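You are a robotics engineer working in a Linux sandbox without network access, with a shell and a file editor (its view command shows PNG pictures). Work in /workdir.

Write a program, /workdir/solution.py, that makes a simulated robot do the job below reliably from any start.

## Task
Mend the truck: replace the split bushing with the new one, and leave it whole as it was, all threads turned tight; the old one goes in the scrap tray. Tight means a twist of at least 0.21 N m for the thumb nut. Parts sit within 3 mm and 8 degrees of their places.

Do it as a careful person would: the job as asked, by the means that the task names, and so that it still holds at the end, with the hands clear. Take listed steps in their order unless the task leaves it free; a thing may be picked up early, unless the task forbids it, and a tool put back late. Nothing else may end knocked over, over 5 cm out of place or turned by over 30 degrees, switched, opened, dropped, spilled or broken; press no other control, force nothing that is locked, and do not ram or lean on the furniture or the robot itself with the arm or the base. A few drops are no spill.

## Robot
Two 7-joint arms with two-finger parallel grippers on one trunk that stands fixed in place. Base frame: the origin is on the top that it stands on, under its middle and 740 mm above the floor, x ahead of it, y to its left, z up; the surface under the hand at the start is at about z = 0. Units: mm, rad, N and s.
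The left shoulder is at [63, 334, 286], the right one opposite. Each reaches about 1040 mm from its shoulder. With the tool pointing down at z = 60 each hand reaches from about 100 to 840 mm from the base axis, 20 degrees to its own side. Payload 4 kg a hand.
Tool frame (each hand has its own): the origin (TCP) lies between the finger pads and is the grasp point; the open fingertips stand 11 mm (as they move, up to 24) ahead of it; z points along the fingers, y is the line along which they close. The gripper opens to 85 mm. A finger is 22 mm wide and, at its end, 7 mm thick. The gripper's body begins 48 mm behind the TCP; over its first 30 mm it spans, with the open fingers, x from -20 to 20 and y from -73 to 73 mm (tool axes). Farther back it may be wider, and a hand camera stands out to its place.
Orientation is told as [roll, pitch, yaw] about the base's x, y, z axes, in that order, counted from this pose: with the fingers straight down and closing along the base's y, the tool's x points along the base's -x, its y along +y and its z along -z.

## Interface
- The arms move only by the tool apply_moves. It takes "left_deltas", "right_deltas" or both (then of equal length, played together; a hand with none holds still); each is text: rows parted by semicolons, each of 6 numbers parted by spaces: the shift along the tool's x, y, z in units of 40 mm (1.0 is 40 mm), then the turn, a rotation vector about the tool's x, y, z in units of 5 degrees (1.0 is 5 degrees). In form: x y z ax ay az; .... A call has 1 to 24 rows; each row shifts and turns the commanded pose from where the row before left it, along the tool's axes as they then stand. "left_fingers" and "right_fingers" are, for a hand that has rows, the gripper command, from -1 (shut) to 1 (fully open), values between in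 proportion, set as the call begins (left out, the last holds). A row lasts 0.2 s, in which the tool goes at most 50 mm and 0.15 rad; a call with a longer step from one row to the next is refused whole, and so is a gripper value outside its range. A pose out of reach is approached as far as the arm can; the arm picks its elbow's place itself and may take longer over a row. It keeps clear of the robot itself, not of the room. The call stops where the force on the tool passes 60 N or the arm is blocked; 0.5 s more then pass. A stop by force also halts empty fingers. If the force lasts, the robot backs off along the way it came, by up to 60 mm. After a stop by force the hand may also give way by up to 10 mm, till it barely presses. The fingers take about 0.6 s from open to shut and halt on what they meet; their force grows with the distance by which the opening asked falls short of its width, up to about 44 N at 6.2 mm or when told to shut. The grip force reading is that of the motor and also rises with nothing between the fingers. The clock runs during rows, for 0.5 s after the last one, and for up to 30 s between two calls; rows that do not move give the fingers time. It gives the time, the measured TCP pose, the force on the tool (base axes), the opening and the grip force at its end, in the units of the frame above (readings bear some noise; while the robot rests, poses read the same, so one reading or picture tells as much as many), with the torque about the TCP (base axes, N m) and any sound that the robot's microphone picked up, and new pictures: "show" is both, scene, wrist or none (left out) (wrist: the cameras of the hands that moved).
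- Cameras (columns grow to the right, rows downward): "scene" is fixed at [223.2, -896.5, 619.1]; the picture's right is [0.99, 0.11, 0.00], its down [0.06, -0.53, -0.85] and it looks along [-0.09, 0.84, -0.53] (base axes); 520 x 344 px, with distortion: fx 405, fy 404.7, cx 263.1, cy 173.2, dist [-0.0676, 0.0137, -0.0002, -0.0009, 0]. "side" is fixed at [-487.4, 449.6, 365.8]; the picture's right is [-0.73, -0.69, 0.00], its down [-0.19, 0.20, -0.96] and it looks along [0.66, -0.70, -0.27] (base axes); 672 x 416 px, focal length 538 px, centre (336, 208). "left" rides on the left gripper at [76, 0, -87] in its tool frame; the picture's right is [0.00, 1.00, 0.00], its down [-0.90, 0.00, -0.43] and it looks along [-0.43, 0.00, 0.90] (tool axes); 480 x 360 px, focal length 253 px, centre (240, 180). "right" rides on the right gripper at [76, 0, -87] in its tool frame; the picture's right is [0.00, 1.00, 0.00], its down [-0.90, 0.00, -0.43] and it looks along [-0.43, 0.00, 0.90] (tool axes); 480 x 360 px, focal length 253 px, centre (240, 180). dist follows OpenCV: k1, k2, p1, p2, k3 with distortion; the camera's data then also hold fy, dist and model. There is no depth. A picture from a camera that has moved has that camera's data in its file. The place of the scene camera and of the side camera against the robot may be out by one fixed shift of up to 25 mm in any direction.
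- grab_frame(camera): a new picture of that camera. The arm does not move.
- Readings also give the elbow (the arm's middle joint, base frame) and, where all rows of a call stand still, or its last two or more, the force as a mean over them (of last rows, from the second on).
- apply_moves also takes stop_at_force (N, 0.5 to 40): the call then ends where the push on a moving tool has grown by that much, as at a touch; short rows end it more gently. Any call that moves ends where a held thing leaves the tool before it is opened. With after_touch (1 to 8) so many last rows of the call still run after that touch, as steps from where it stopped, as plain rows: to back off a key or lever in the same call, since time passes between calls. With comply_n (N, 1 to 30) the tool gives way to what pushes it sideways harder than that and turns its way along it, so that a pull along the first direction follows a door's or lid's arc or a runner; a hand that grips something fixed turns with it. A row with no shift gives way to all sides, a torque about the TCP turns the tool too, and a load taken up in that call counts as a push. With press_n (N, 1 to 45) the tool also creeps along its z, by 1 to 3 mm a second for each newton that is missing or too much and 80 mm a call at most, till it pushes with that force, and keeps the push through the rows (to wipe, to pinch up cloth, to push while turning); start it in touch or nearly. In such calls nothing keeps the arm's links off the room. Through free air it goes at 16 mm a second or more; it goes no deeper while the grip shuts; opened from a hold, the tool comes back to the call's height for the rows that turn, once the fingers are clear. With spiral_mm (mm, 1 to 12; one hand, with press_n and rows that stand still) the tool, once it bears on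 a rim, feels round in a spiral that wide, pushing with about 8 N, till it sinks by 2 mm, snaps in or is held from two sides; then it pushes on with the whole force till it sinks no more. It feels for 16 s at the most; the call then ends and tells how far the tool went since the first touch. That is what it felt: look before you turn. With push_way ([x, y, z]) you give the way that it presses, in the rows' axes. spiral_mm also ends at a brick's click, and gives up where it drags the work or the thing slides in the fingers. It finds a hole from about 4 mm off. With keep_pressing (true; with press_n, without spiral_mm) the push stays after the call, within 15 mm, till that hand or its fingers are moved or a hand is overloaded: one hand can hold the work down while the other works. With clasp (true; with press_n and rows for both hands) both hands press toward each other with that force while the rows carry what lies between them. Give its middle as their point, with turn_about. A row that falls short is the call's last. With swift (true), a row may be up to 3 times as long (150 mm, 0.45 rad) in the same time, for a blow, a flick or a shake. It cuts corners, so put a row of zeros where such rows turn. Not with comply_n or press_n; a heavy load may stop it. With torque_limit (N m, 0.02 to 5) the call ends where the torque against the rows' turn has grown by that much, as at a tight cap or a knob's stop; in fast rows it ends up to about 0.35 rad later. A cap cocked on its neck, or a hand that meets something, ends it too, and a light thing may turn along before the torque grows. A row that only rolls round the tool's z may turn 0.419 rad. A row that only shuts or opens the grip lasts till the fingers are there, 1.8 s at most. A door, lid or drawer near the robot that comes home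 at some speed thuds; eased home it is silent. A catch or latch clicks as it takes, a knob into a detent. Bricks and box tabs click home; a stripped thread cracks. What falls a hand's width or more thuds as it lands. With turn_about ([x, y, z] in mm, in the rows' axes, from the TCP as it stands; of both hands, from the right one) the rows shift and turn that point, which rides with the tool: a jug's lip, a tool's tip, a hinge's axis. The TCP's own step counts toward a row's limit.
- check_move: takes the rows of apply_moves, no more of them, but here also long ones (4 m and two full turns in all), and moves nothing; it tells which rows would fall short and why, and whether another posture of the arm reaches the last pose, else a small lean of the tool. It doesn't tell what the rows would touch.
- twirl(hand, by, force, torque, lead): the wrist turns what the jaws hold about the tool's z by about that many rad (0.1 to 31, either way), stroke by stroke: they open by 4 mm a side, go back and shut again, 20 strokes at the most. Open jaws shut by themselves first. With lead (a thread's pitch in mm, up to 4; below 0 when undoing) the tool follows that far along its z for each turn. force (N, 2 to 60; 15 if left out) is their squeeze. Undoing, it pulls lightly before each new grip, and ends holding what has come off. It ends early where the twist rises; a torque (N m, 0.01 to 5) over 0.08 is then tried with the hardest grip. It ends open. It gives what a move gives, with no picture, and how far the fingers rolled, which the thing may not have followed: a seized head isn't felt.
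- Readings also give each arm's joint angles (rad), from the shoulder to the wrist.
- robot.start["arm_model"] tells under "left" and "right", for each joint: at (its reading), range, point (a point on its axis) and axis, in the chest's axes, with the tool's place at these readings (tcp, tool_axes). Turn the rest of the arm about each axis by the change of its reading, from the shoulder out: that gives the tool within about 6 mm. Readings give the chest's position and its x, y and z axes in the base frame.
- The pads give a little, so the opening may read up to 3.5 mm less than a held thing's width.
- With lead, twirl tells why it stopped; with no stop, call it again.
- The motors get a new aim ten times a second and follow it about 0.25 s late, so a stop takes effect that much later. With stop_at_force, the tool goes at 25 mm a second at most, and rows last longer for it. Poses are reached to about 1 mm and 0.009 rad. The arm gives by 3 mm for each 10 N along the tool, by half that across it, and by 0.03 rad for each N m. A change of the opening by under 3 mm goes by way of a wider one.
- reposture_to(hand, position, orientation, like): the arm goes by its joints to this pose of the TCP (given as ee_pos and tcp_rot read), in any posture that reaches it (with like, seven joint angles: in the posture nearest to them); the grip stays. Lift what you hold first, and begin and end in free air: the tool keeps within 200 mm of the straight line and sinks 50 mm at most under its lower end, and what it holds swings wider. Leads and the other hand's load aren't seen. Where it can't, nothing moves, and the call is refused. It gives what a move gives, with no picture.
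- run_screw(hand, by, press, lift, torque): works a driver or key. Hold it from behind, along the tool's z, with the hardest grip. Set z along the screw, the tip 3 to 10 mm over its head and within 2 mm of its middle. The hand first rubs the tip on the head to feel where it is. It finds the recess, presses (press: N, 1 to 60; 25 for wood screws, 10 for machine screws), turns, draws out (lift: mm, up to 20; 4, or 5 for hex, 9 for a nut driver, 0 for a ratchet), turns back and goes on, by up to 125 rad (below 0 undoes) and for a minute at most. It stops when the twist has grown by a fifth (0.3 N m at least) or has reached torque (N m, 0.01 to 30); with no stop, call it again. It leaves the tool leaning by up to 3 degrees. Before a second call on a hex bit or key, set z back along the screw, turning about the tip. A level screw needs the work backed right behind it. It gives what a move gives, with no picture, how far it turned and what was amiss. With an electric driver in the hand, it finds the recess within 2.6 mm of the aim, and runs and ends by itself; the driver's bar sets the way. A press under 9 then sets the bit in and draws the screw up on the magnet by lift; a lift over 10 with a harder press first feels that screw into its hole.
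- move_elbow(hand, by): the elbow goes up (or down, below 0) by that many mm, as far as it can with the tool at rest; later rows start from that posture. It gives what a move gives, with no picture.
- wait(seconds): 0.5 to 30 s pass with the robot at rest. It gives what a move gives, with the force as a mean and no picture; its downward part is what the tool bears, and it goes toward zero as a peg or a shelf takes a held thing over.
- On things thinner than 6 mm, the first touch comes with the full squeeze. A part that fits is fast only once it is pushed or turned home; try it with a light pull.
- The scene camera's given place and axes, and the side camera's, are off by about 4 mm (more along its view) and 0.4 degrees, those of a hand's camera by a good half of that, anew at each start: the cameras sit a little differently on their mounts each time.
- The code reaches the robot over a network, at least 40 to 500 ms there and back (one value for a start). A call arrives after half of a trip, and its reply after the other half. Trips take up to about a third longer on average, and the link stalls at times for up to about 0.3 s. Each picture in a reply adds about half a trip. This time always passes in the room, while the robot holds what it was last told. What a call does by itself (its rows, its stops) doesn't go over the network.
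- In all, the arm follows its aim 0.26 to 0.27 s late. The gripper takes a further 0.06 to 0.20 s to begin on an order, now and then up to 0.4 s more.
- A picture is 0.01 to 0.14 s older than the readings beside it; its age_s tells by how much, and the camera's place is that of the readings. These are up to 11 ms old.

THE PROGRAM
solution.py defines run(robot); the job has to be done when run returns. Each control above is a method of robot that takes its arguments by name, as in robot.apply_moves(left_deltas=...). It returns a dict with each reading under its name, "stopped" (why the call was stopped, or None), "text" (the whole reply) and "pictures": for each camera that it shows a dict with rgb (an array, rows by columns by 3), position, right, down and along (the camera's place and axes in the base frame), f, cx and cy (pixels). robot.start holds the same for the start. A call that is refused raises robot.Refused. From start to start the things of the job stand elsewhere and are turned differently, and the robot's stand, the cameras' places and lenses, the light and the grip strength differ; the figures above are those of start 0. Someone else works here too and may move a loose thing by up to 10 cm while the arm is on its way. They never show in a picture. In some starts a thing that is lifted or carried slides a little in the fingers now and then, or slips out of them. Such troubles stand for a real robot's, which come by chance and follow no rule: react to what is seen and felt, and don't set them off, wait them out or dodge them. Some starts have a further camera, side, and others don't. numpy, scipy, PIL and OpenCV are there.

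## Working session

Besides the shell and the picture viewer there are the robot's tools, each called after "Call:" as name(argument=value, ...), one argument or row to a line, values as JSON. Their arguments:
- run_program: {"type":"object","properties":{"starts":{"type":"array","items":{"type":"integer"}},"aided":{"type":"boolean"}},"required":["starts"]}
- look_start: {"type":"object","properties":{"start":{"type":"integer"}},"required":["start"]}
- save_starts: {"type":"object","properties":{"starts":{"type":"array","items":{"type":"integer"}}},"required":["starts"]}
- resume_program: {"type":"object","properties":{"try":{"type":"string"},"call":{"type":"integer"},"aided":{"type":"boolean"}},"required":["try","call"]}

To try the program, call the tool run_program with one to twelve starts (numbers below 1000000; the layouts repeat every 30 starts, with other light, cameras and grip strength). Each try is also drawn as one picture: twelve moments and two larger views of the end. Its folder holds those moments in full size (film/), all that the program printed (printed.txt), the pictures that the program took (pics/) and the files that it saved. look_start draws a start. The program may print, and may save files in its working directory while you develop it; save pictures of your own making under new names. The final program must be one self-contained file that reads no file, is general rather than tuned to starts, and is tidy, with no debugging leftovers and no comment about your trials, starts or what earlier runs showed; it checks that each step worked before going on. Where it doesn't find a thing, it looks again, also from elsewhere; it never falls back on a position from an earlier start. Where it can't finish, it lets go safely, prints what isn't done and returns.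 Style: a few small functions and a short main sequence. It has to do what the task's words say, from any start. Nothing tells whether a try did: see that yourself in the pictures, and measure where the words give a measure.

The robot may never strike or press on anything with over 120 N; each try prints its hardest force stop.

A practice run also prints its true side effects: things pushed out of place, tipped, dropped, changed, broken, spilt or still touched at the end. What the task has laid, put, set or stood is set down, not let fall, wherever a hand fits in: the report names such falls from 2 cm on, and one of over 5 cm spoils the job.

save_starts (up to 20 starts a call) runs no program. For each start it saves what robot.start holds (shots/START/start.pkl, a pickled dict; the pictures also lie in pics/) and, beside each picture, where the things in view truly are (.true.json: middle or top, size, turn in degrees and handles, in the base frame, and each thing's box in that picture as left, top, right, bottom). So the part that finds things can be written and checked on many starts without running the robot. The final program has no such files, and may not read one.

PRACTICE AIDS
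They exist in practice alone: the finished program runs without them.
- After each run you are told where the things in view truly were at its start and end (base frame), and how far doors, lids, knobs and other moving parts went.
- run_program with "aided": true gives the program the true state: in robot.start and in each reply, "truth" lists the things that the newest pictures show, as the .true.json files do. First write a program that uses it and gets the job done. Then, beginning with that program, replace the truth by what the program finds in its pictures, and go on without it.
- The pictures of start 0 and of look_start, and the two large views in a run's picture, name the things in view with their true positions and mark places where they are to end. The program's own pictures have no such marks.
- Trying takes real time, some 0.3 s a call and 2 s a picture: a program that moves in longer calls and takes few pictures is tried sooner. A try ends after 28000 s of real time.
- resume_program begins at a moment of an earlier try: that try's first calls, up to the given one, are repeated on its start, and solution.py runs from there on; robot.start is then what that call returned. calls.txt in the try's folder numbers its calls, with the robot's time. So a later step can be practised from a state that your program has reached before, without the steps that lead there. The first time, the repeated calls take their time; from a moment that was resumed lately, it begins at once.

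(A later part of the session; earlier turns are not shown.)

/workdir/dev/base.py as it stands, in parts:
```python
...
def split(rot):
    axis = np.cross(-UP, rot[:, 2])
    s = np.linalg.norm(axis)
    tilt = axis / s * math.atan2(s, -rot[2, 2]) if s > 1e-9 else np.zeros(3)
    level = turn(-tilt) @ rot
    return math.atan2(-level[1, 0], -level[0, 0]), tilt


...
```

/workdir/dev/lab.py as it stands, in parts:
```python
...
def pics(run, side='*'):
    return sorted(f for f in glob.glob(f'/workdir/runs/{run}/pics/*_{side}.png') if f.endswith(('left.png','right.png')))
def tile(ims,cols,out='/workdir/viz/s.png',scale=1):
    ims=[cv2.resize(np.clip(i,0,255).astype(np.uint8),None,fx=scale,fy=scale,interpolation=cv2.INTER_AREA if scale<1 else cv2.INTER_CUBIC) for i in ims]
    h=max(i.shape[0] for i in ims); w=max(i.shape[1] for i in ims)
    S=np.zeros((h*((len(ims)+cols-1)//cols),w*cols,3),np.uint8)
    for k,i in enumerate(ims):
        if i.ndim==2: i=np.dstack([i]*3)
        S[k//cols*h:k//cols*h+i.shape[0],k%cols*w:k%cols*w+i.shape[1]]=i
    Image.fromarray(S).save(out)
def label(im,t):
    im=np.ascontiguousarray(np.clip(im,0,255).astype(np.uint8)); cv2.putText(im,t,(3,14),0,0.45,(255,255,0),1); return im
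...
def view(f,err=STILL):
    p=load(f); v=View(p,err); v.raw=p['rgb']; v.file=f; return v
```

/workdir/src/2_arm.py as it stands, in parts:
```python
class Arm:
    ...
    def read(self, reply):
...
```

```bash
cd /workdir && cat src/6_job.py; cat dev/log.sh dev/lab.py dev/t2.py; ls runs
```

```text
class Workshop:
    """The two arms, what they have seen, and the ways of moving among the things."""

    def __init__(self, robot):
        self.robot, self.bench = robot, Bench()
        self.arms = [Arm(robot, "left"), Arm(robot, "right")]
        self.arm, self.helper = self.arms
        self.truck, self.tray, self.hanger = Truck(), Tray(), Hanger()
        along_axle = dict(pin_turns=(0, math.pi), pin_lean=11 * DEG)
        self.nut = Ring("thumb nut", "black", 79, 16, 29.4, (14.1, 12.9), bevel=1.1, lift=7, pin_lean=0)
        self.washer = Ring("thick washer", "steel", 73, 6, 26.7, (13.4, 12.0), lift=0.5, **along_axle)
        self.cone = Ring("cone bushing", "red", 61, 12, 24.3, (10.55, 12.2), bevel=0.3, **along_axle)
        self.old = Ring("split bushing", "brown", 40, 15, 24.6, (12.55, 12.1))
        self.new = Ring("new bushing", "orange", 40, 15, 24.6, (12.55, 12.1))
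        self.parts = [self.nut, self.washer, self.cone, self.hanger, self.old, self.new]
        self.reserved, self.tried = np.zeros((0, 3)), []

    def seat(self, part):
        return self.truck.pose @ frame(part.seat * UP)

    def on_pin(self, part):
        return norm((part.pose - self.truck.pose)[:2, 3]) < 6 and part.pose[2, 3] > part.seat - 6

    def others(self, part):
        """Points on the other parts, but for the rings on the kingpin."""
        others = [other for other in self.parts if other is not part and other.pose is not None]
        return np.concatenate([np.zeros((0, 3))] + [carry(other.pose, other.bulk) for other in others
                                                    if other is self.hanger or not self.on_pin(other)])

    def clash(self, arm, margin, part=None):
        """A measure of how deep the hand and its load reach into things at a pose."""
        points = self.others(part or arm.load)
        if margin and self.truck.pose is not None:
            points = np.r_[points, carry(self.truck.pose, self.nut.bulk + (PIN_TOP - self.nut.height) * UP)]
        heights = np.maximum(self.bench.height, self.bench.heights_of(points))
        hull = np.r_[HAND, carry(arm.held, arm.load.bulk)] if arm.load else HAND

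        def depth(pose):
            points = carry(pose, hull)
            return np.clip(heights[self.bench.cells(points)] + margin - points[:, 2], 0, 40).sum()
        return depth

    def route(self, arm, target):
        """Waypoints to the target: up as far as needed, across, and down."""
        if alike(arm.aim, target, 25, 10 * DEG):
            return [target]
        depth = self.clash(arm, 25)
        lowest = max(arm.aim[2, 3], target[2, 3])
        for z in np.arange(lowest, max(lowest, 320) + 30, 30):
            ends = [next((at_height(end, h) for h in np.arange(z, end[2, 3], -15) if arm.reaches(at_height(end, h))), end)
                    for end in (arm.aim, target)]
            if not any(depth(pose) for pose in arm.path(*ends, 30)):
                break
        return ends + [target]

    def travel(self, arm, target):
        for waypoint in self.route(arm, target):
            arm.go(waypoint, within=4 if waypoint is target else 8)
            if waypoint is not target:
                arm.settle()

    def choose(self, arm, options, part=None):
        """Of the (cost, hover pose, final pose) options, the best whose way the arm can follow, or None."""
        depth = self.clash(arm, 0, part)
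        reachable = (option for option in options if arm.reaches(option[1]) and arm.reaches(option[2]))
        rated = [(cost + depth(hover) + 0.5 * depth(final) + 4 * abs(arm.polar(hover)[3] - arm.polar(arm.aim)[3])
                  + 300 * sum(alike(final, tried, 30, 40 * DEG) for tried in self.tried), hover, final)
                 for cost, hover, final in itertools.islice(reachable, 250)]
        for cost, hover, final in sorted(rated, key=lambda option: option[0])[:40]:
            if arm.can_follow(self.route(arm, hover) + [final]):
                print(f"       chosen of {len(rated)}, cost {cost:.0f}")  #DEBUG
                return hover, final
        return None

    def approach(self, arm, options, part=None):
        """Takes the hand to the best option's hover pose, and gives its final pose."""
        choice = self.choose(arm, options, part)
        if choice is None:
            raise Trouble(f"the {arm.side} hand finds no way to its aim")
        self.travel(arm, choice[0])
        return choice[1]

    def make_way_for(self, arm):
        other = self.arms[arm is self.arms[0]]
        if not alike(other.pose, other.home, 20, 10 * DEG):
            self.travel(other, other.home)

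    def orbit(self, arm, place, z, rolls=(45, 135, 225, 315)):
        """Views from above a place, to all sides."""
        polar = arm.polar(frame((*place[:2], z), DOWN))
        polar[0] = np.clip(polar[0], 200, 600)
        if abs(arm.polar(arm.aim)[3] - rolls[0] * DEG) > math.pi * 0.75:
            rolls = rolls[::-1]
        for roll in rolls:
            pose = arm.from_polar(np.r_[polar[:3], roll * DEG, 0, 0, 0])
            if (z > 300 or not self.clash(arm, 10)(pose)) and arm.can_follow(self.route(arm, pose)):
                self.travel(arm, pose)
                yield arm.look()

    def sight(self, thing, views):
        """Notes where the thing is, if one of the views shows it."""
        pose = max((thing.find(view) for view in views), key=lambda result: result[1], default=(None,))[0]
        if pose is not None:
            thing.pose = pose
        return pose is not None

    def search(self, thing):
        known = [thing.pose[:3, 3] for thing in (thing, self.truck) if thing.pose is not None]
        for arm in (self.arm, self.helper):
            self.make_way_for(arm)
            places = known + [arm.shoulder + 380 * way(bearing) for bearing in (0, -0.8, 0.8)]
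            for place, z in [(places[0], 200)] + [(place, 330) for place in places]:
                if any(self.sight(thing, [view]) for view in self.orbit(arm, place, z)):
                    return
        raise Trouble(f"the {thing.name} is nowhere to be seen")

    def survey(self):
        """Looks over the table, picks the arm that works, and measures the truck and that arm's camera."""
        views = [View(self.robot.start["pictures"][arm.side], STILL) for arm in self.arms]
        for arm, wrist, yaw in zip(self.arms, ((380, 20, 650), (420, -440, 650)), (0.0, 0.35)):
            arm.go(arm.home)
            arm.go(frame(wrist, attitude(yaw, 28 * DEG)) @ frame(WRIST * UP), within=8)
            views.append(arm.look())
        for view in views:
            self.bench.add(view)
        if not self.sight(self.truck, views[2:]):
            self.search(self.truck)
        pin = self.truck.pose[:3, 3]
        self.arm, self.helper = sorted(self.arms, key=lambda arm: abs(norm((pin - arm.shoulder)[:2]) - 440)
                                       + 1000 * (not arm.reaches(arm.upright(pin + 115 * UP, math.pi))))
        self.make_way_for(self.arm)
        close = list(self.orbit(self.arm, pin, 325))
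        for view in close:
            self.bench.add(view)
        self.sight(self.truck, close)
        self.measure_truck(close)
        self.bench.lower(self.truck.pose, (-55, -135), (105, 135), 30)
        close += self.orbit(self.arm, self.truck.pose[:3, 3], 160)
        self.measure_truck(close)
        for thing in (self.new, self.tray):
            if not self.sight(thing, views[2:] + close):
                self.search(thing)
        self.reserved = carry(self.free_spot(self.arm, self.hanger, inv(self.hanger.grip(self.hanger.leans[0])))[1]
                              @ inv(self.hanger.grip(self.hanger.leans[0])), self.hanger.bulk)
        cv2.imwrite("bench.png", cv2.resize(np.c_[self.bench.height * 0.9, self.bench.bare * 255.0][::-1, ::-1].astype(np.uint8), None, fx=3, fy=3, interpolation=0))  #DEBUG

    def measure_truck(self, views):
        truck, axle = self.truck, frame(AXLE[0] * X)
        guesses = [truck.pose, spun(truck.pose @ axle, math.pi) @ inv(axle)]
        pose = best_fit(views, truck.shape, guesses, truck.leeway, FAR)[0]
        truck.pose, support, error = fit(views, truck.shape, pose, truck.leeway, (2, 2, 3.5, 0.004, 0.004, 0.004), (6, 6) + NEAR)
        print("       truck", show(truck.pose), support, error[:3], error[3:] / DEG)  #DEBUG
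        if support < 0.45 or len(views) < 4:
            raise Trouble("the truck does not look as it should")
        self.arm.camera_error = self.arm.camera_error + error
        for view in views:
            view.pose = view.pose @ step_of(error)
        for part in self.parts[:-1]:
            part.pose = self.seat(part)
        self.nut.pin_turns = [yaw_and_tilt(inv(truck.pose[:3, :3]) @ self.arm.upright(truck.pose[:3, 3], WOUND)[:3, :3])[0]]

    def free_spot(self, arm, part, held):
        """Hover and final pose for setting the part down on bare table near the truck."""
        taken = np.r_[self.others(part), self.reserved[:0 if part is self.hanger else None]]
        free = self.bench.bare & (self.bench.heights_of(taken) == 0)
        room = ndimage.distance_transform_edt(free) * Bench.CELL
        places = np.insert(Bench.CELLS[::2, ::2][room[::2, ::2] > part.room], 2, 0, axis=1)
        if part is not self.hanger:
            places = np.array([place for place in places if self.arm.reaches(self.arm.upright(place + 25 * UP, math.pi))]).reshape(-1, 3)
        options = []
        for yaw in Ring.turns:
            pose = spun(np.eye(4), yaw) @ part.lying
            least = room[self.bench.cells(places[:, None] + carry(pose, part.bulk))].min(1)
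            costs = 0.2 * norm(places - self.truck.pose[:3, 3], axis=1) + np.maximum(part.room + 30 - least, 0)
            options += [(cost, place, pose) for cost, place in zip(costs[least > part.room], places[least > part.room])]
        finals = ((cost, shifted(pose, place) @ inv(held)) for cost, place, pose in sorted(options, key=lambda option: option[0]))
        choice = self.choose(arm, ((cost, shifted(final, 35 * UP), final) for cost, final in finals), part)
        if choice is None:
            raise Trouble(f"there is no room for the {part.name}")
        return choice


class Mechanic(Workshop):
    """The steps of the job."""

    def grips(self, part, for_pin):
        """Options for gripping the part where it is; for_pin keeps those in which it can go on the kingpin."""
        turns = part.pin_turns if self.on_pin(part) else part.turns
        depth = self.clash(self.arm, 0, part)
        for lean in part.leans:
            at_pin = [spun(self.seat(part), angle) @ part.grip(lean) for angle in part.pin_turns]
            at_pin = [0.5 * depth(pose) for pose in at_pin if abs(lean) <= part.pin_lean and self.arm.reaches(pose)]
            if at_pin or not for_pin:
                for angle in turns:
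                    final = spun(part.pose, angle) @ part.grip(lean)
                    yield 2 * abs(lean) / DEG + 5 * (lean < 0) + (min(at_pin) if for_pin else 0), backed(final, 60), final

    def hover_over(self, arm, part, for_pin):
        """Brings the open hand over the part, as it lies now, and gives the pose for gripping it, or None."""
        for _ in range(5):
            choice = self.choose(arm, self.grips(part, for_pin), part)
            if choice is None:
                return None
            self.travel(arm, choice[0])
            arm.fingers(part.opening)
            if self.on_pin(part) and part is not self.hanger:
                return choice[1]
            before = part.pose
            if not self.sight(part, [arm.look()]):
                self.search(part)
                self.make_way_for(arm)
            elif alike(before, part.pose, 15, 12 * DEG):
                return part.pose @ inv(before) @ choice[1]
        raise Trouble(f"the {part.name} does not stay where it was seen")

    def pick(self, arm, part, for_pin):
        """Grips the part and lifts it clear; False if this hand has no way to it."""
        self.make_way_for(arm)
        grip = self.hover_over(arm, part, for_pin)
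        if grip is None:
            return False
        self.tried.append(grip)
        arm.go(backed(grip, 34), 15, within=1.2)
        arm.feel(grip, 5)
        blocked = not alike(arm.pose, grip, 11.5 if part.height > 14 else 3, 5 * DEG)
        if blocked or not arm.shut_on(part):
            arm.fingers(part.opening)
            arm.go(backed(grip, 60), 15)
            if not blocked and part is not self.hanger:
                part.pose = frame(part.pose[:3, 3] * (1, 1, 0))
            raise Trouble(f"the fingers have missed the {part.name}")
        self.hold(arm, part, grip)
        arm.go(shifted(arm.aim, (PIN_TOP + 12 - part.seat if self.on_pin(part) else 25) * UP), 6)
        return True

    def hold(self, arm, part, grip):
        """Notes how the part lies in the hand: squared and centred by the fingers."""
        lean = part.leans[0] if part is self.hanger else math.asin(grip[2, 0])
        arm.load, arm.held = part, inv(part.grip(lean))
        arm.held[[0, 2], 3] += row_between(arm.pose, grip)[[0, 2]]

    def take(self, part):
        """Gets the part into the working hand; one that lies out of its way is first put within reach."""
        if part.lost:
            self.search(part)
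            part.lost = False
        if part is self.nut and self.on_pin(part):
            return self.unscrew()
        for _ in range(2):
            if self.pick(self.arm, part, for_pin=True):
                return
            arm = next((arm for arm in (self.arm, self.helper) if self.pick(arm, part, for_pin=False)), None)
            if arm:
                self.park(part, arm)
        raise Trouble(f"no hand gets at the {part.name}")

    def transfer(self, part, put):
        self.tried = []
        for _ in range(6):
            try:
                if self.helper.load:
                    self.park(part, self.helper)
                if not self.arm.load:
                    self.take(part)
                return put(part)
            except Trouble as trouble:
                print(trouble)
        raise Trouble(f"the {part.name} could not be put in its place")

    def check_grip(self, arm):
        """Sees how the part lies in the fingers now; it may have slid."""
        view, part = arm.look(), arm.load
        pose, support, _ = fit([view], part.shape, arm.pose @ arm.held, part.grip_leeway)
        slides = [arm.pose @ step_of(np.r_[x, 0, z, 0, tip, 0]) @ arm.held
                  for x in (-5, 0, 5) for z in (0, 5) for tip in (-0.15, 0, 0.15)]
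        slid, slid_support = best_fit([view], part.shape, slides, part.grip_leeway, NEAR)
        print(f"       grip {part.name} {support:.2f} {row_between(arm.pose @ arm.held, pose)} slid {slid_support:.2f} {row_between(arm.pose @ arm.held, slid)}")  #DEBUG
        if slid_support > support + 0.25:
            pose, support = slid, slid_support
        if support > 0.4:
            arm.held = inv(arm.pose) @ pose

    def set_down(self, arm, final, floor):
        """Lowers the load till it bears on the floor under the final pose, and lets go of it."""
        self.tried.append(final)
        self.check_grip(arm)
        final = shifted(final, (floor - carry(final @ arm.held, arm.load.bulk)[:, 2].min()) * UP)
        if not arm.feel(shifted(final, -8 * UP), 3) or arm.position[2] > final[2, 3] + 8:
            arm.go(shifted(final, 35 * UP), 15)
            raise Trouble(f"the {arm.load.name} does not come to rest where it should")
        arm.release()

    def park(self, part, arm=None):
        arm = arm or self.arm
        hover, final = self.free_spot(arm, part, arm.held)
        self.travel(arm, hover)
        self.set_down(arm, final, 0.0)
        if not self.sight(part, [arm.look()]):
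            self.search(part)

    def scrap(self, part):
        arm = self.arm
        for _ in range(3):
            middle = self.tray.pose
            finals = [(abs(lean) + 5 * (lean < 0), frame(middle[:3, 3] + 14 * UP, attitude(yaw, lean * DEG)) @ frame(-carry(arm.held, part.height / 2 * UP)))
                      for lean in range(-30, 31, 10) for yaw in np.arange(18) * 20 * DEG]
            final = self.approach(arm, [(cost, shifted(final, 70 * UP), final) for cost, final in finals])
            if not self.sight(self.tray, [arm.look()]) or norm((self.tray.pose - middle)[:2, 3]) < 15:
                break
        final = shifted(final, (self.tray.pose - middle)[:3, 3])
        arm.go(shifted(final, 35 * UP), 15)
        self.set_down(arm, final, self.tray.floor)
        self.sight(part, [arm.look()])
        if not (abs(carry(inv(self.tray.pose), part.pose[:3, 3])) < (48, 38, 15)).all():
            raise Trouble(f"the {part.name} is not in the tray")

    def thread(self, part, depth):
        """Feels the part onto the kingpin and down to that height."""
        arm = self.arm
        finals = [at_height(spun(self.seat(part), angle), depth) @ inv(arm.held) for angle in part.pin_turns]
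        seat = self.approach(arm, [(0, shifted(final, (PIN_TOP + 14 - depth) * UP), final) for final in finals]) @ arm.held
        self.check_grip(arm)
        for peck in [0 * X] + [radius * way(TAU * i / count) for radius, count in ((1.4, 5), (2.8, 9)) for i in range(count)]:
            above = at_height(shifted(seat, peck), PIN_TOP + 3) @ inv(arm.held)
            arm.go(above, 4, within=0.7)
            arm.feel(shifted(arm.aim, -8 * UP), 4, step=1.2)
            if (arm.pose @ arm.held)[2, 3] < PIN_TOP - 3:
                break
        for _ in range(3):
            height = (arm.pose @ arm.held)[2, 3]
            if height < PIN_TOP - 3:
                arm.feel(shifted(arm.aim, (depth - 2 - height) * UP), 4, step=2)
            if (arm.pose @ arm.held)[2, 3] < depth + 2.5:
                return
        arm.go(at_height(seat, PIN_TOP + 14) @ inv(arm.held), 6)
        raise Trouble(f"the {part.name} does not go down the kingpin")

    def mount(self, part):
        self.thread(part, part.seat)
        self.arm.release()
        part.pose = self.seat(part)
        if part is self.hanger and not (self.sight(part, [self.arm.look()]) and alike(part.pose, self.seat(part), 3.5, 6.5 * DEG)):
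            raise Trouble("the wheel hanger does not sit in its place")

    def regrip_nut(self, roll):
        """Opens the fingers, winds the wrist to this roll and grips the nut anew."""
        arm, nut = self.arm, self.nut
        arm.load = None
        arm.fingers(nut.opening - 4)
        arm.roll(arm.polar(arm.aim)[3] - roll)
        if abs(arm.joints[2]) > 1.4:
            arm.go(shifted(arm.aim, 60 * UP), 15)
            arm.settle()
            arm.go(shifted(arm.aim, -30 * UP), 15, within=1.5)
        arm.go(arm.upright(carry(nut.pose, nut.grip(0)[:3, 3]), roll), 6, within=1.0)
        if not arm.shut_on(nut):
            arm.release()
            nut.pose = frame(nut.pose[:3, 3] * (1, 1, 0))
            raise Trouble("the thumb nut is not between the fingers")

    def stroke(self, angle, **options):
        """Turns the gripped nut and follows it along the thread; tells whether the twist stopped that."""
        arm, nut = self.arm, self.nut
        height = np.clip(nut.pose[2, 3] - angle / TAU * PITCH, nut.seat, THREAD_TOP)
        if angle > 0:
            arm.move(shifted(arm.aim, -UP))
        nut.pose = at_height(self.seat(nut), height)
        return arm.roll(angle, **options)

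    def unscrew(self):
        arm, nut = self.arm, self.nut
        nut.pose = at_height(self.seat(nut), min(nut.pose[2, 3], THREAD_TOP))
        self.travel(arm, arm.upright(self.truck.pose[:3, 3] + 155 * UP, UNWOUND))
        for _ in range(16):
            self.regrip_nut(UNWOUND)
            self.stroke(UNWOUND - WOUND)
            if nut.pose[2, 3] > THREAD_TOP - 1.5 and not arm.feel(shifted(arm.aim, 6 * UP), 5, step=1.5):
                arm.load, arm.held = nut, inv(nut.grip(0))
                return arm.go(shifted(arm.aim, 14 * UP), 5)
        arm.release()
        raise Trouble("the thumb nut does not come off")

    def screw_on(self, nut):
        arm = self.arm
        self.thread(nut, THREAD_TOP)
        arm.load, nut.pose = None, at_height(self.seat(nut), THREAD_TOP)
        for _ in range(18):
            if self.stroke(WOUND - UNWOUND, torque_limit=0.15) and self.tighten():
                return arm.release()
            self.regrip_nut(WOUND)
        arm.release()
        raise Trouble("the thumb nut does not get tight")

    def tighten(self):
        arm = self.arm
        arm.read(self.robot.twirl(hand=arm.side, by=1.2, force=30, torque=TIGHT, lead=PITCH))
        arm.aim = arm.pose
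        log_move(arm, 0)  #DEBUG
        return "rose to the torque" in str(arm.reply["stopped"])

    def inspect(self):
        """Measures the nut and the hanger on the finished truck."""
        views = list(self.orbit(self.arm, self.truck.pose[:3, 3], 155))
        for part, leeway in ((self.nut, (1, 1, 4, 0, 0, 0)), (self.hanger, self.hanger.leeway)):
            pose, support, _ = fit(views, part.shape, self.seat(part), leeway, reaches=(8, 8) + NEAR)
            print(f"       inspect {part.name} {support:.2f}", row_between(self.seat(part), pose))  #DEBUG
            if not alike(pose, self.seat(part), 2.5, 5 * DEG):
                raise Trouble(f"the {part.name} is not in its place")

    def withdraw(self):
        """Sets down whatever is still held and takes the hands clear."""
        for arm in self.arms:
            try:
                if arm.load:
                    self.park(arm.load, arm)
            except (Trouble, self.robot.Refused):
                if arm.load:
                    arm.feel(at_height(arm.aim, 15), 4)
            if arm.width < 33:
                arm.release()
            arm.move(at_height(arm.aim, max(arm.position[2], 240)))


def run(robot):
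    job = Mechanic(robot)
    steps = [("find the truck, the new bushing and the scrap tray", job.survey)]
    moves = [(part, "take off", job.park) for part in (job.nut, job.washer, job.cone, job.hanger)]
    moves += [(job.old, "scrap", job.scrap)]
    moves += [(part, "mount", job.mount) for part in (job.new, job.hanger, job.cone, job.washer)]
    moves += [(job.nut, "screw on", job.screw_on)]
    steps += [(f"{verb} the {part.name}", functools.partial(job.transfer, part, put)) for part, verb, put in moves]
    steps += [("check the finished truck", job.inspect)]
    try:
        while steps:
            print("==", steps[0][0])  #DEBUG
            steps[0][1]()
            steps.pop(0)
    except (Trouble, robot.Refused) as trouble:
        print(f"Stopped: {trouble}. Not done: {'; '.join(name for name, _ in steps)}.")
    job.withdraw()
#!/bin/bash
# short log of a run
f=/workdir/runs/$1/log.txt; [ -f $f ] || f=/workdir/runs/$1/printed.txt
cat $f | grep -v "stroke\|regrip_nut\|shut_on\|check \[\|WARN\|None\|fingers<\|release<" | sed -e 's/..stopped in row \([0-9]*\).*the force on the tool changed.*/touch\1/' -e 's/ Tz[-0-9.]* / /' -e 's/  */ /g' -e "s/'stops so far[^']*'//" -e 's/ sw[-0-9]* j\[[^]]*\]//' | cut -c1-200
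import sys, glob, json, os, time
sys.path.insert(0,'/workdir/dev')
from tools import load
from PIL import Image, ImageDraw
src=''.join(open(f).read() for f in sorted(glob.glob('/workdir/src/*.py')))
exec(compile(src,'src','exec'))
def pics(run, side='*'):
    return sorted(f for f in glob.glob(f'/workdir/runs/{run}/pics/*_{side}.png') if f.endswith(('left.png','right.png')))
def tile(ims,cols,out='/workdir/viz/s.png',scale=1):
    ims=[cv2.resize(np.clip(i,0,255).astype(np.uint8),None,fx=scale,fy=scale,interpolation=cv2.INTER_AREA if scale<1 else cv2.INTER_CUBIC) for i in ims]
    h=max(i.shape[0] for i in ims); w=max(i.shape[1] for i in ims)
    S=np.zeros((h*((len(ims)+cols-1)//cols),w*cols,3),np.uint8)
    for k,i in enumerate(ims):
        if i.ndim==2: i=np.dstack([i]*3)
        S[k//cols*h:k//cols*h+i.shape[0],k%cols*w:k%cols*w+i.shape[1]]=i
    Image.fromarray(S).save(out)
def label(im,t):
    im=np.ascontiguousarray(np.clip(im,0,255).astype(np.uint8)); cv2.putText(im,t,(3,14),0,0.45,(255,255,0),1); return im
def draw(view,shape,pose,s=3,pad=12,box=None,gain=1.3,im=None):
    pts,px,n=outline(view,shape,pose)
    if box is None:
        lo=np.maximum(px.min(0)-pad,0).astype(int); hi=np.minimum(px.max(0)+pad,[480,360]).astype(int)
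    else: lo,hi=np.array(box[:2]),np.array(box[2:])
    im=cv2.resize(view.raw[lo[1]:hi[1],lo[0]:hi[0]].astype(np.float32)*gain,None,fx=s,fy=s,interpolation=cv2.INTER_CUBIC)
    im=np.ascontiguousarray(np.clip(im,0,255).astype(np.uint8))
    for p in px:
        q=(p-lo+0.5)*s-0.5
        cv2.circle(im,(int(round(q[0])),int(round(q[1]))),1,(255,0,255),-1)
    return im
def view(f,err=STILL):
    p=load(f); v=View(p,err); v.raw=p['rgb']; v.file=f; return v
exec(open('/workdir/dev/lab.py').read())
ims=[]
for s in (33,34,36,37,42,44,46,49,50,58,82,38):
    F=[f for f in pics(f'018_start{s}') if '000_' not in f][:6]
    for f in [F[0],F[1]]+F[2:6:2][:2] if len(F)>4 else [F[0],F[1],F[-1],F[-1]]:
        v=view(f); im=v.raw.astype(float).copy()
        e=v.table^ndimage.binary_erosion(v.table,iterations=2)
        im[e]=(255,0,255)
        ims.append(label(im,f'{s} {f[-13:-4]}'))
tile(ims[:24],4,scale=0.72); tile(ims[24:],4,'/workdir/viz/s2.png',scale=0.72)
002_start1
004_start6
005_start23
006_start23
007_start23
008_start23
009_start23
010_start23
011_start23
012_start30
012_start35
012_start51
012_start52
013_start1
013_start23
013_start6
014_start1
014_start6
015_start31
015_start36
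015_start53
015_start82
016_start31
016_start36
016_start53
016_start82
017_start53
018_start33
018_start34
018_start36
018_start37
018_start38
018_start42
018_start44
018_start46
018_start49
018_start50
018_start58
018_start82
```

View /workdir/start0/pics/000_scene.png

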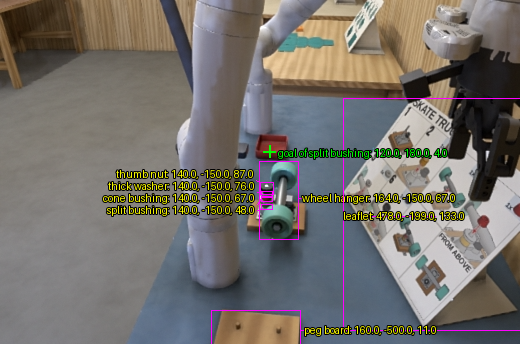

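```bash
cd /workdir && ls runs/018_start33 runs/018_start33/pics | head -60; python3 dev/t2.py
```

```text
runs/018_start33:
bench.png
calls.txt
film
film.png
pics
printed.txt
solution.py

runs/018_start33/pics:
000_left.json
000_left.png
000_right.json
000_right.png
000_scene.json
000_scene.png
000_side.json
000_side.png
003_left.json
003_left.png
006_right.json
006_right.png
012_right.json
012_right.png
015_right.json
015_right.png
019_right.json
019_right.png
024_right.json
024_right.png
027_right.json
027_right.png
031_right.json
031_right.png
034_right.json
034_right.png
038_right.json
038_right.png
118_right.json
118_right.png
123_right.json
123_right.png
140_right.json
140_right.png
145_right.json
145_right.png
162_right.json
162_right.png
171_right.json
171_right.png
175_right.json
175_right.png
183_right.json
183_right.png
194_right.json
194_right.png
198_right.json
198_right.png
203_right.json
203_right.png
```

View /workdir/viz/s.png

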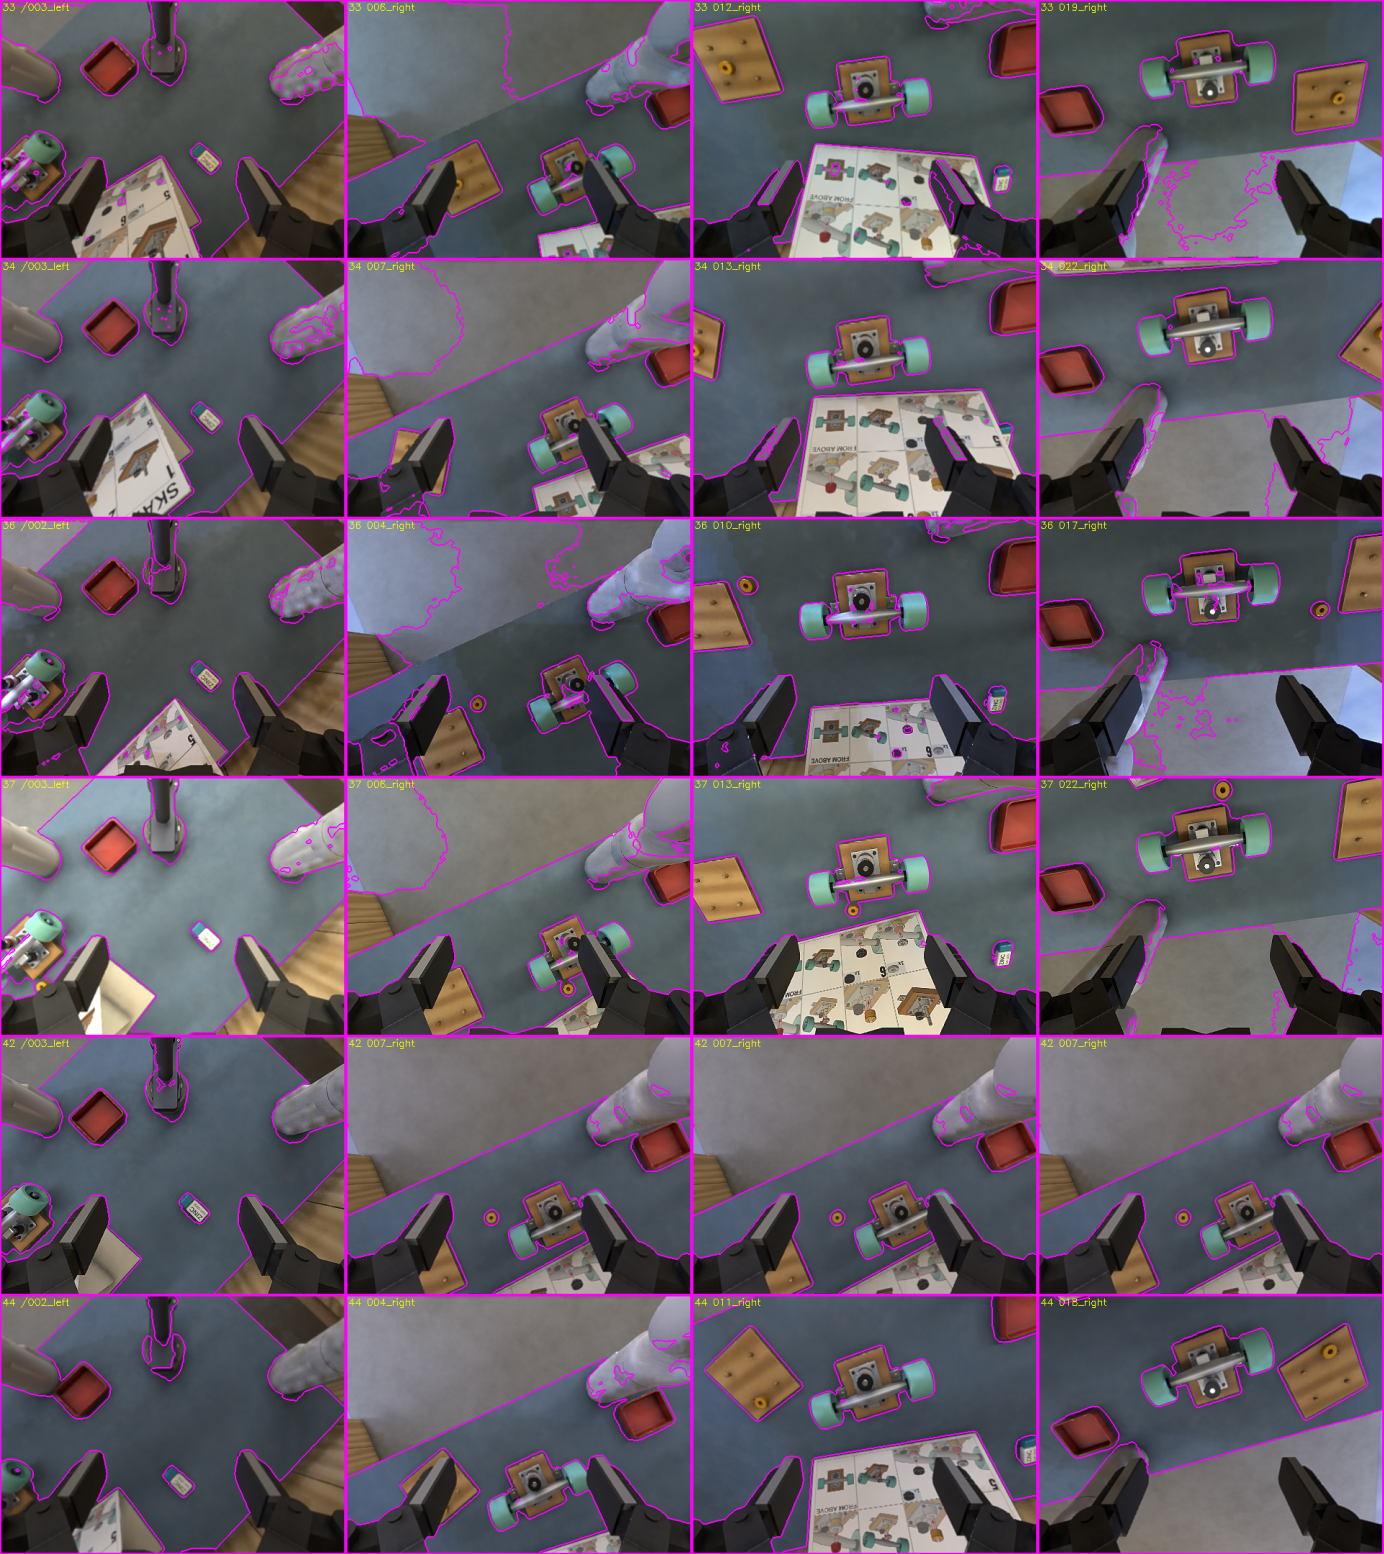

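View /workdir/viz/s2.png

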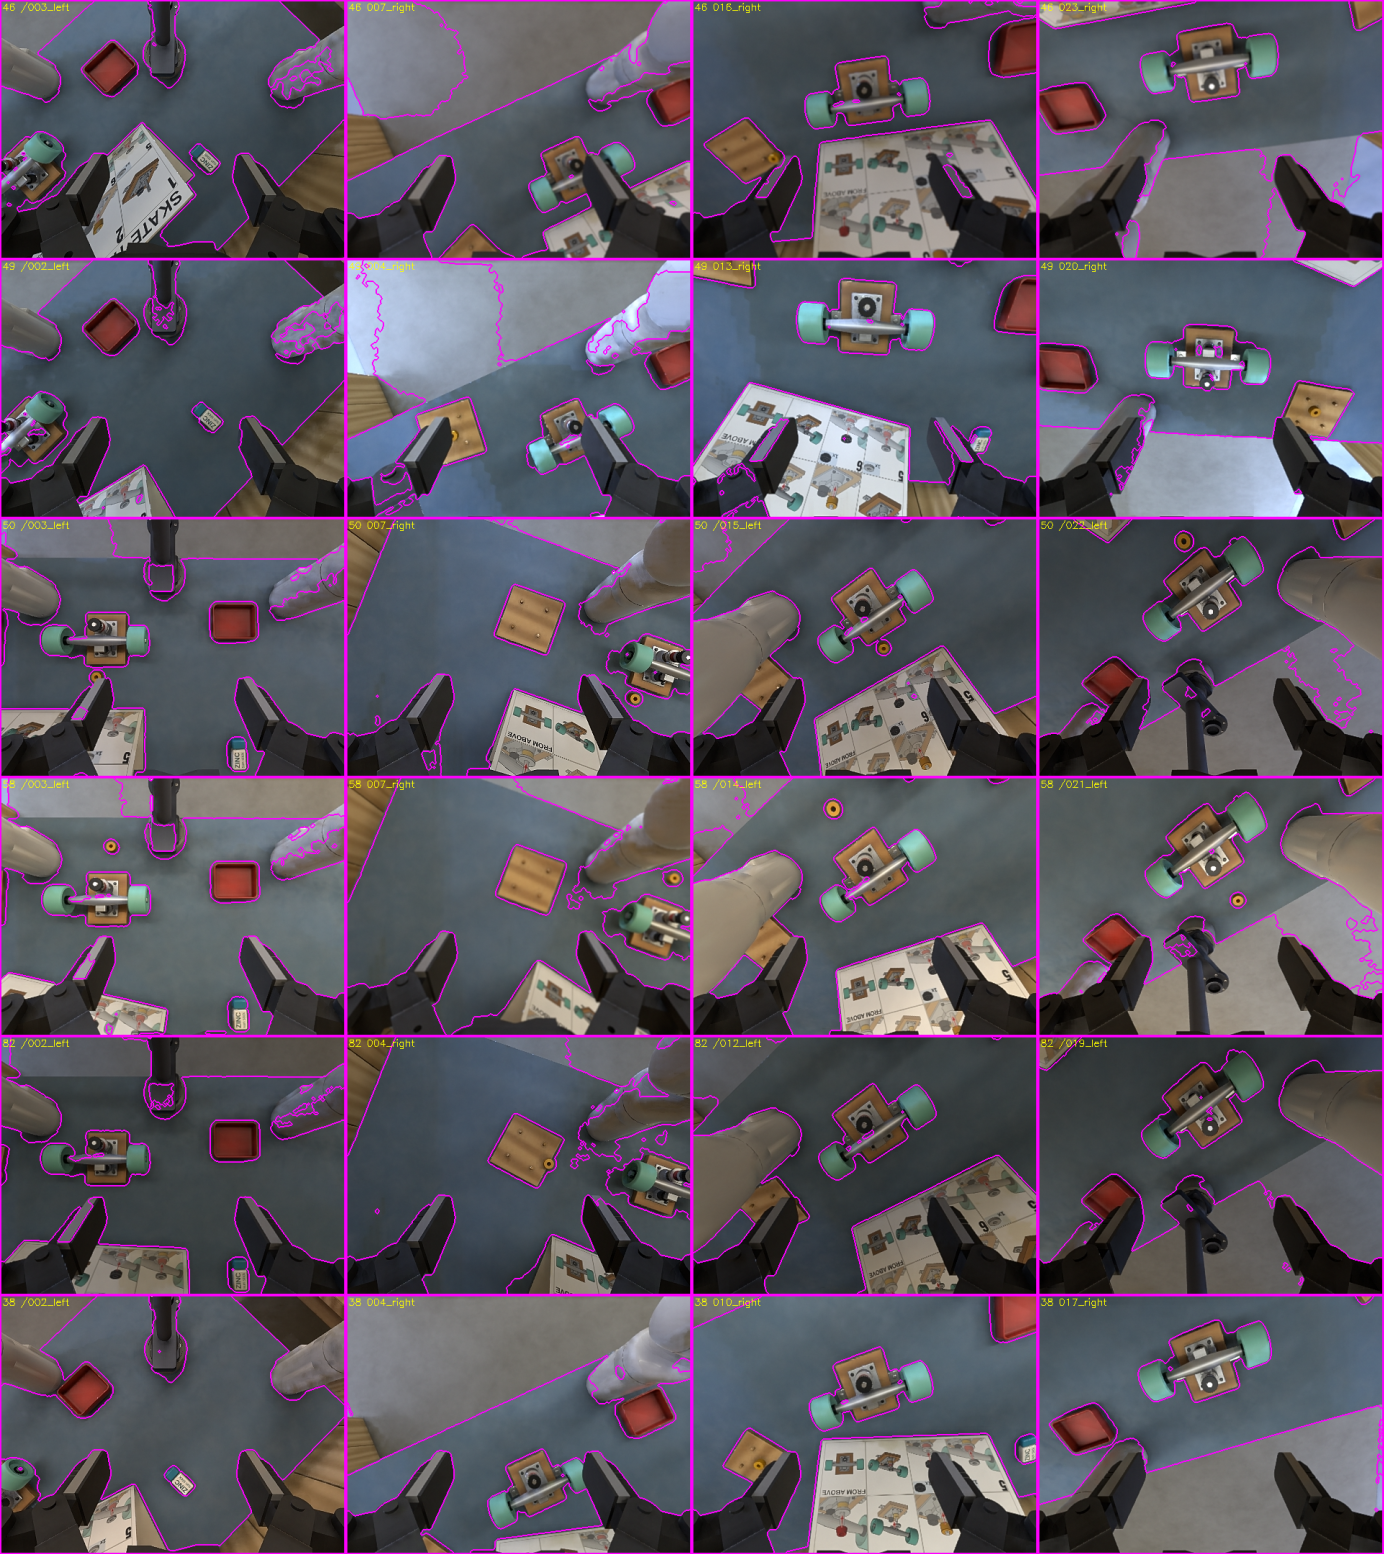

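```bash
cd /workdir && cat > dev/t3.py <<'EOF'
exec(open('/workdir/dev/lab.py').read())
def table_mask2(rgb):
    logs = np.log(cv2.GaussianBlur(rgb, (0, 0), 1.2) + 4)
    red, green, blue = cv2.split(logs)
    tint = 1.7 * green - 1.35 * red - 0.35 * blue
    cyan = green - (red + blue) / 2
    smooth = ndimage.binary_opening(norm(np.gradient(logs, axis=(0, 1)), axis=(0, 3)) < 0.03, iterations=2, border_value=1)
    labels, count = ndimage.label(smooth)
    index = np.arange(1, count + 1)
    area = ndimage.sum(smooth, labels, index)
    T, G, C = (np.array(ndimage.median(c, labels, index)) for c in (tint, green, cyan))
    likely = area * (T > 0.08) * (C < 0.2) * (G > 3.4)
    main = likely.argmax()
    alike_ = np.r_[False, (T > T[main] - 0.07) & (T < T[main] + 0.15) & (abs(C - C[main]) < 0.09) & (abs(G - G[main]) < 0.6) & (area > 150)]
    mask = alike_[labels] & (cv2.GaussianBlur(tint, (0, 0), 2) > T[main] - 0.13)
    return ndimage.binary_dilation(ndimage.binary_opening(mask, iterations=2, border_value=1), iterations=2), T[main], tint
ims=[]
for s in (33,34,36,37,42,44,46,49,50,58,82,38):
    F=[f for f in pics(f'018_start{s}') if '000_' not in f][:6]
    for f in [F[0],F[1]]+F[2:6:2][:2] if len(F)>4 else [F[0],F[1],F[-1],F[-1]]:
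        v=view(f); im=v.raw.astype(float).copy()
        m,t,tint=table_mask2(cv2.GaussianBlur(v.raw.astype(np.float32),(0,0),0.7))
        im[~m]=im[~m]*0.6+np.array((100,0,100))
        ims.append(label(im,f'{s} {f[-13:-4]} {t:.2f}'))
tile(ims[:24],4,scale=0.6); tile(ims[24:],4,'/workdir/viz/s2.png',scale=0.6)
EOF
time python3 dev/t3.py
```

```text
real	0m6.933s
user	0m6.839s
sys	0m0.257s
```

View /workdir/viz/s.png

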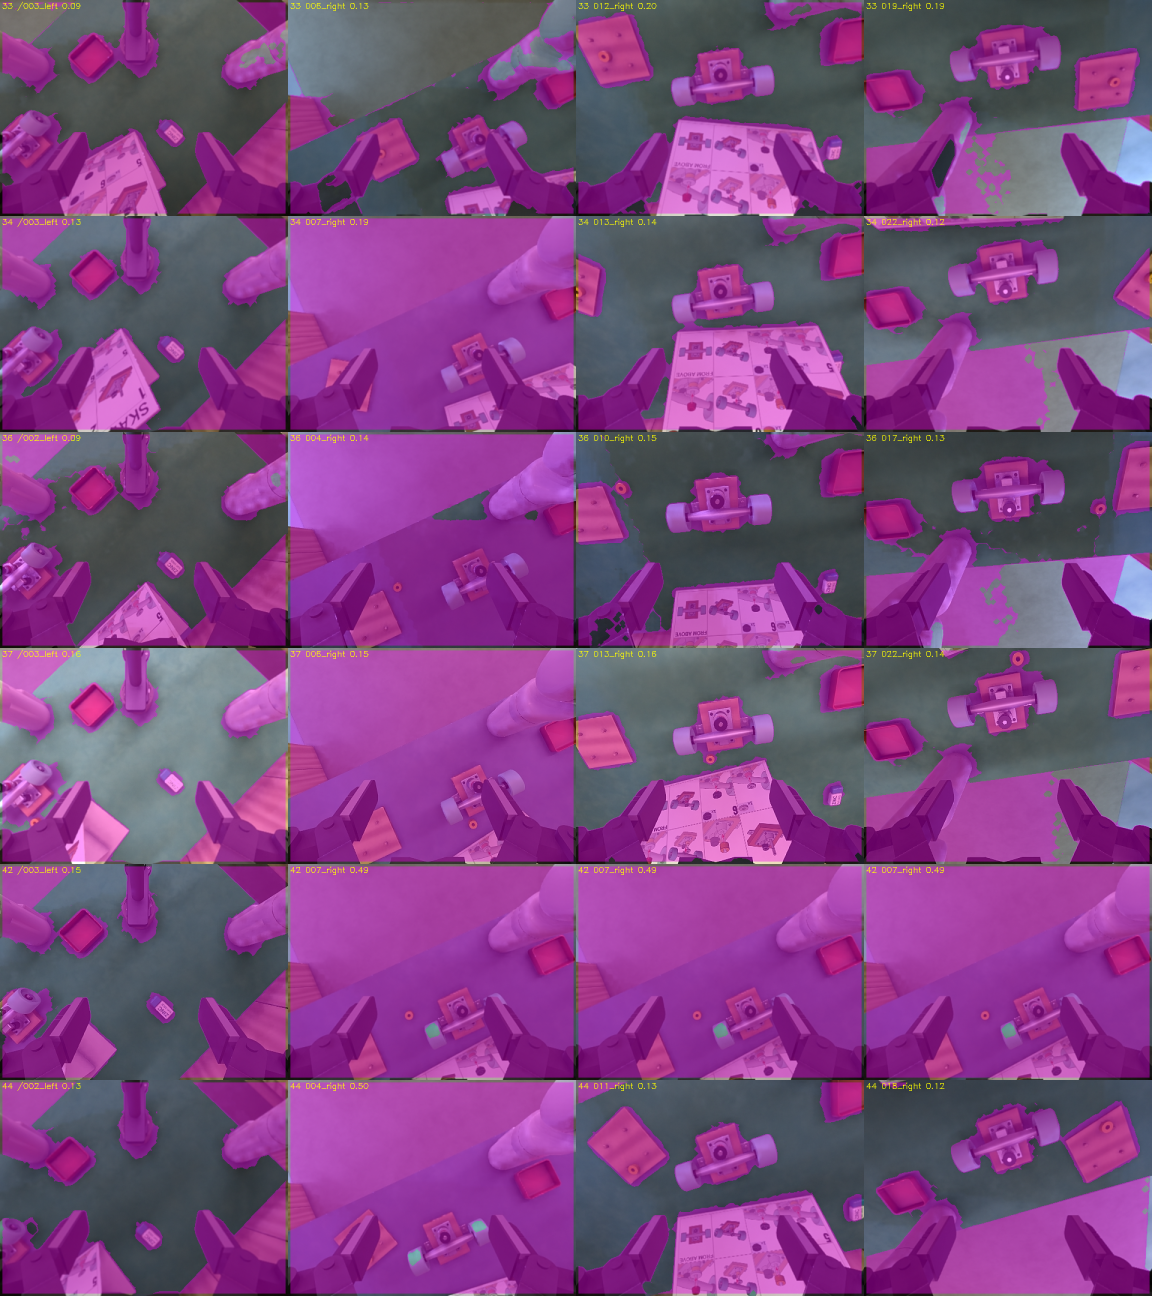

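View /workdir/viz/s2.png

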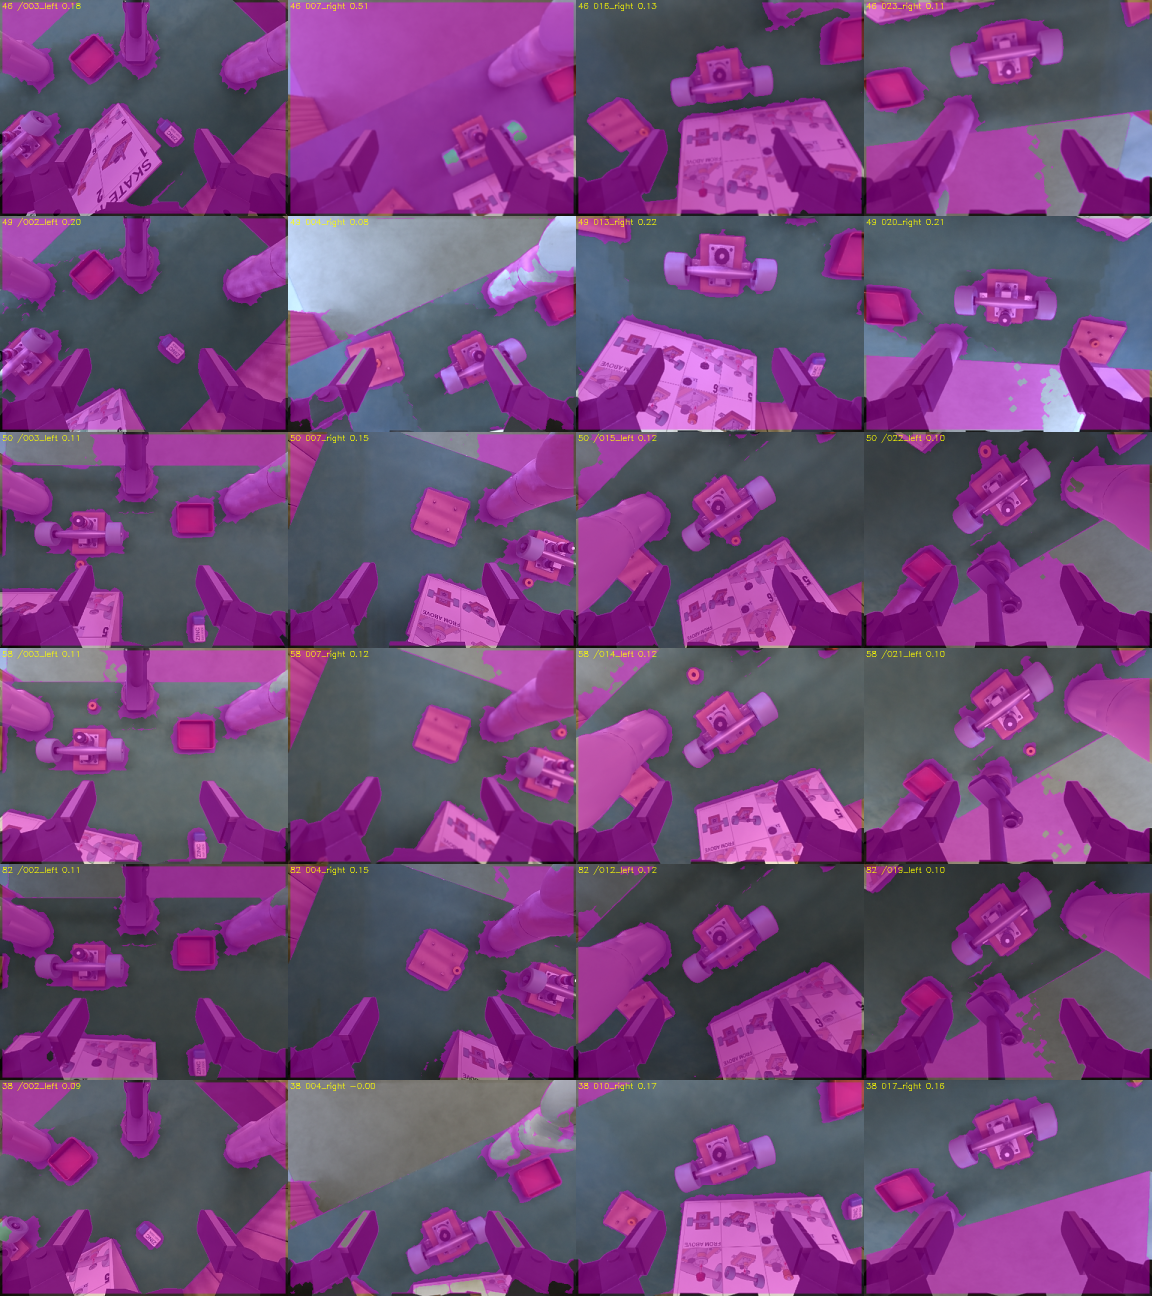

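```bash
cd /workdir && cat > dev/t3.py <<'EOF'
exec(open('/workdir/dev/lab.py').read())
def opened(mask, size=5):
    return cv2.morphologyEx(mask.astype(np.uint8), cv2.MORPH_OPEN, np.ones((size, size))) > 0
def table_mask2(rgb):
    logs = np.log(cv2.GaussianBlur(rgb, (0, 0), 1.2) + 4)
    red, green, blue = cv2.split(logs)
    tint = 1.7 * green - 1.35 * red - 0.35 * blue
    cyan = green - (red + blue) / 2
    smooth = opened(norm(np.gradient(logs, axis=(0, 1)), axis=(0, 3)) < 0.03)
    labels, count = ndimage.label(smooth)
    index = np.arange(1, count + 1)
    area = ndimage.sum(smooth, labels, index)
    T, G, C = (np.array(ndimage.median(c, labels, index)) for c in (tint, green, cyan))
    likely = np.sqrt(area) * np.minimum(T, 0.2) * (C < 0.2) * (G > 3.4) * (area > 2000)
    main = likely.argmax()
    alike_ = np.r_[False, (T > T[main] - 0.06) & (T < T[main] + 0.15) & (abs(C - C[main]) < 0.09) & (abs(G - G[main]) < 0.6) & (area > 150)]
    mask = alike_[labels] & (cv2.GaussianBlur(tint, (0, 0), 2) > T[main] - 0.13)
    return ndimage.binary_dilation(opened(mask), iterations=2), T[main], tint
ims=[]
for s in (33,34,36,37,42,44,46,49,50,58,82,38):
    F=[f for f in pics(f'018_start{s}') if '000_' not in f][:6]
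    for f in [F[0],F[1]]+F[2:6:2][:2] if len(F)>4 else [F[0],F[1],F[-1],F[-1]]:
        v=view(f); im=v.raw.astype(float).copy()
        m,t,tint=table_mask2(cv2.GaussianBlur(v.raw.astype(np.float32),(0,0),0.7))
        im[~m]=im[~m]*0.6+np.array((100,0,100))
        ims.append(label(im,f'{s} {f[-13:-4]} {t:.2f}'))
tile(ims,6,scale=0.5)
EOF
time python3 dev/t3.py
```

```text
real	0m6.422s
user	0m6.397s
sys	0m0.198s
```

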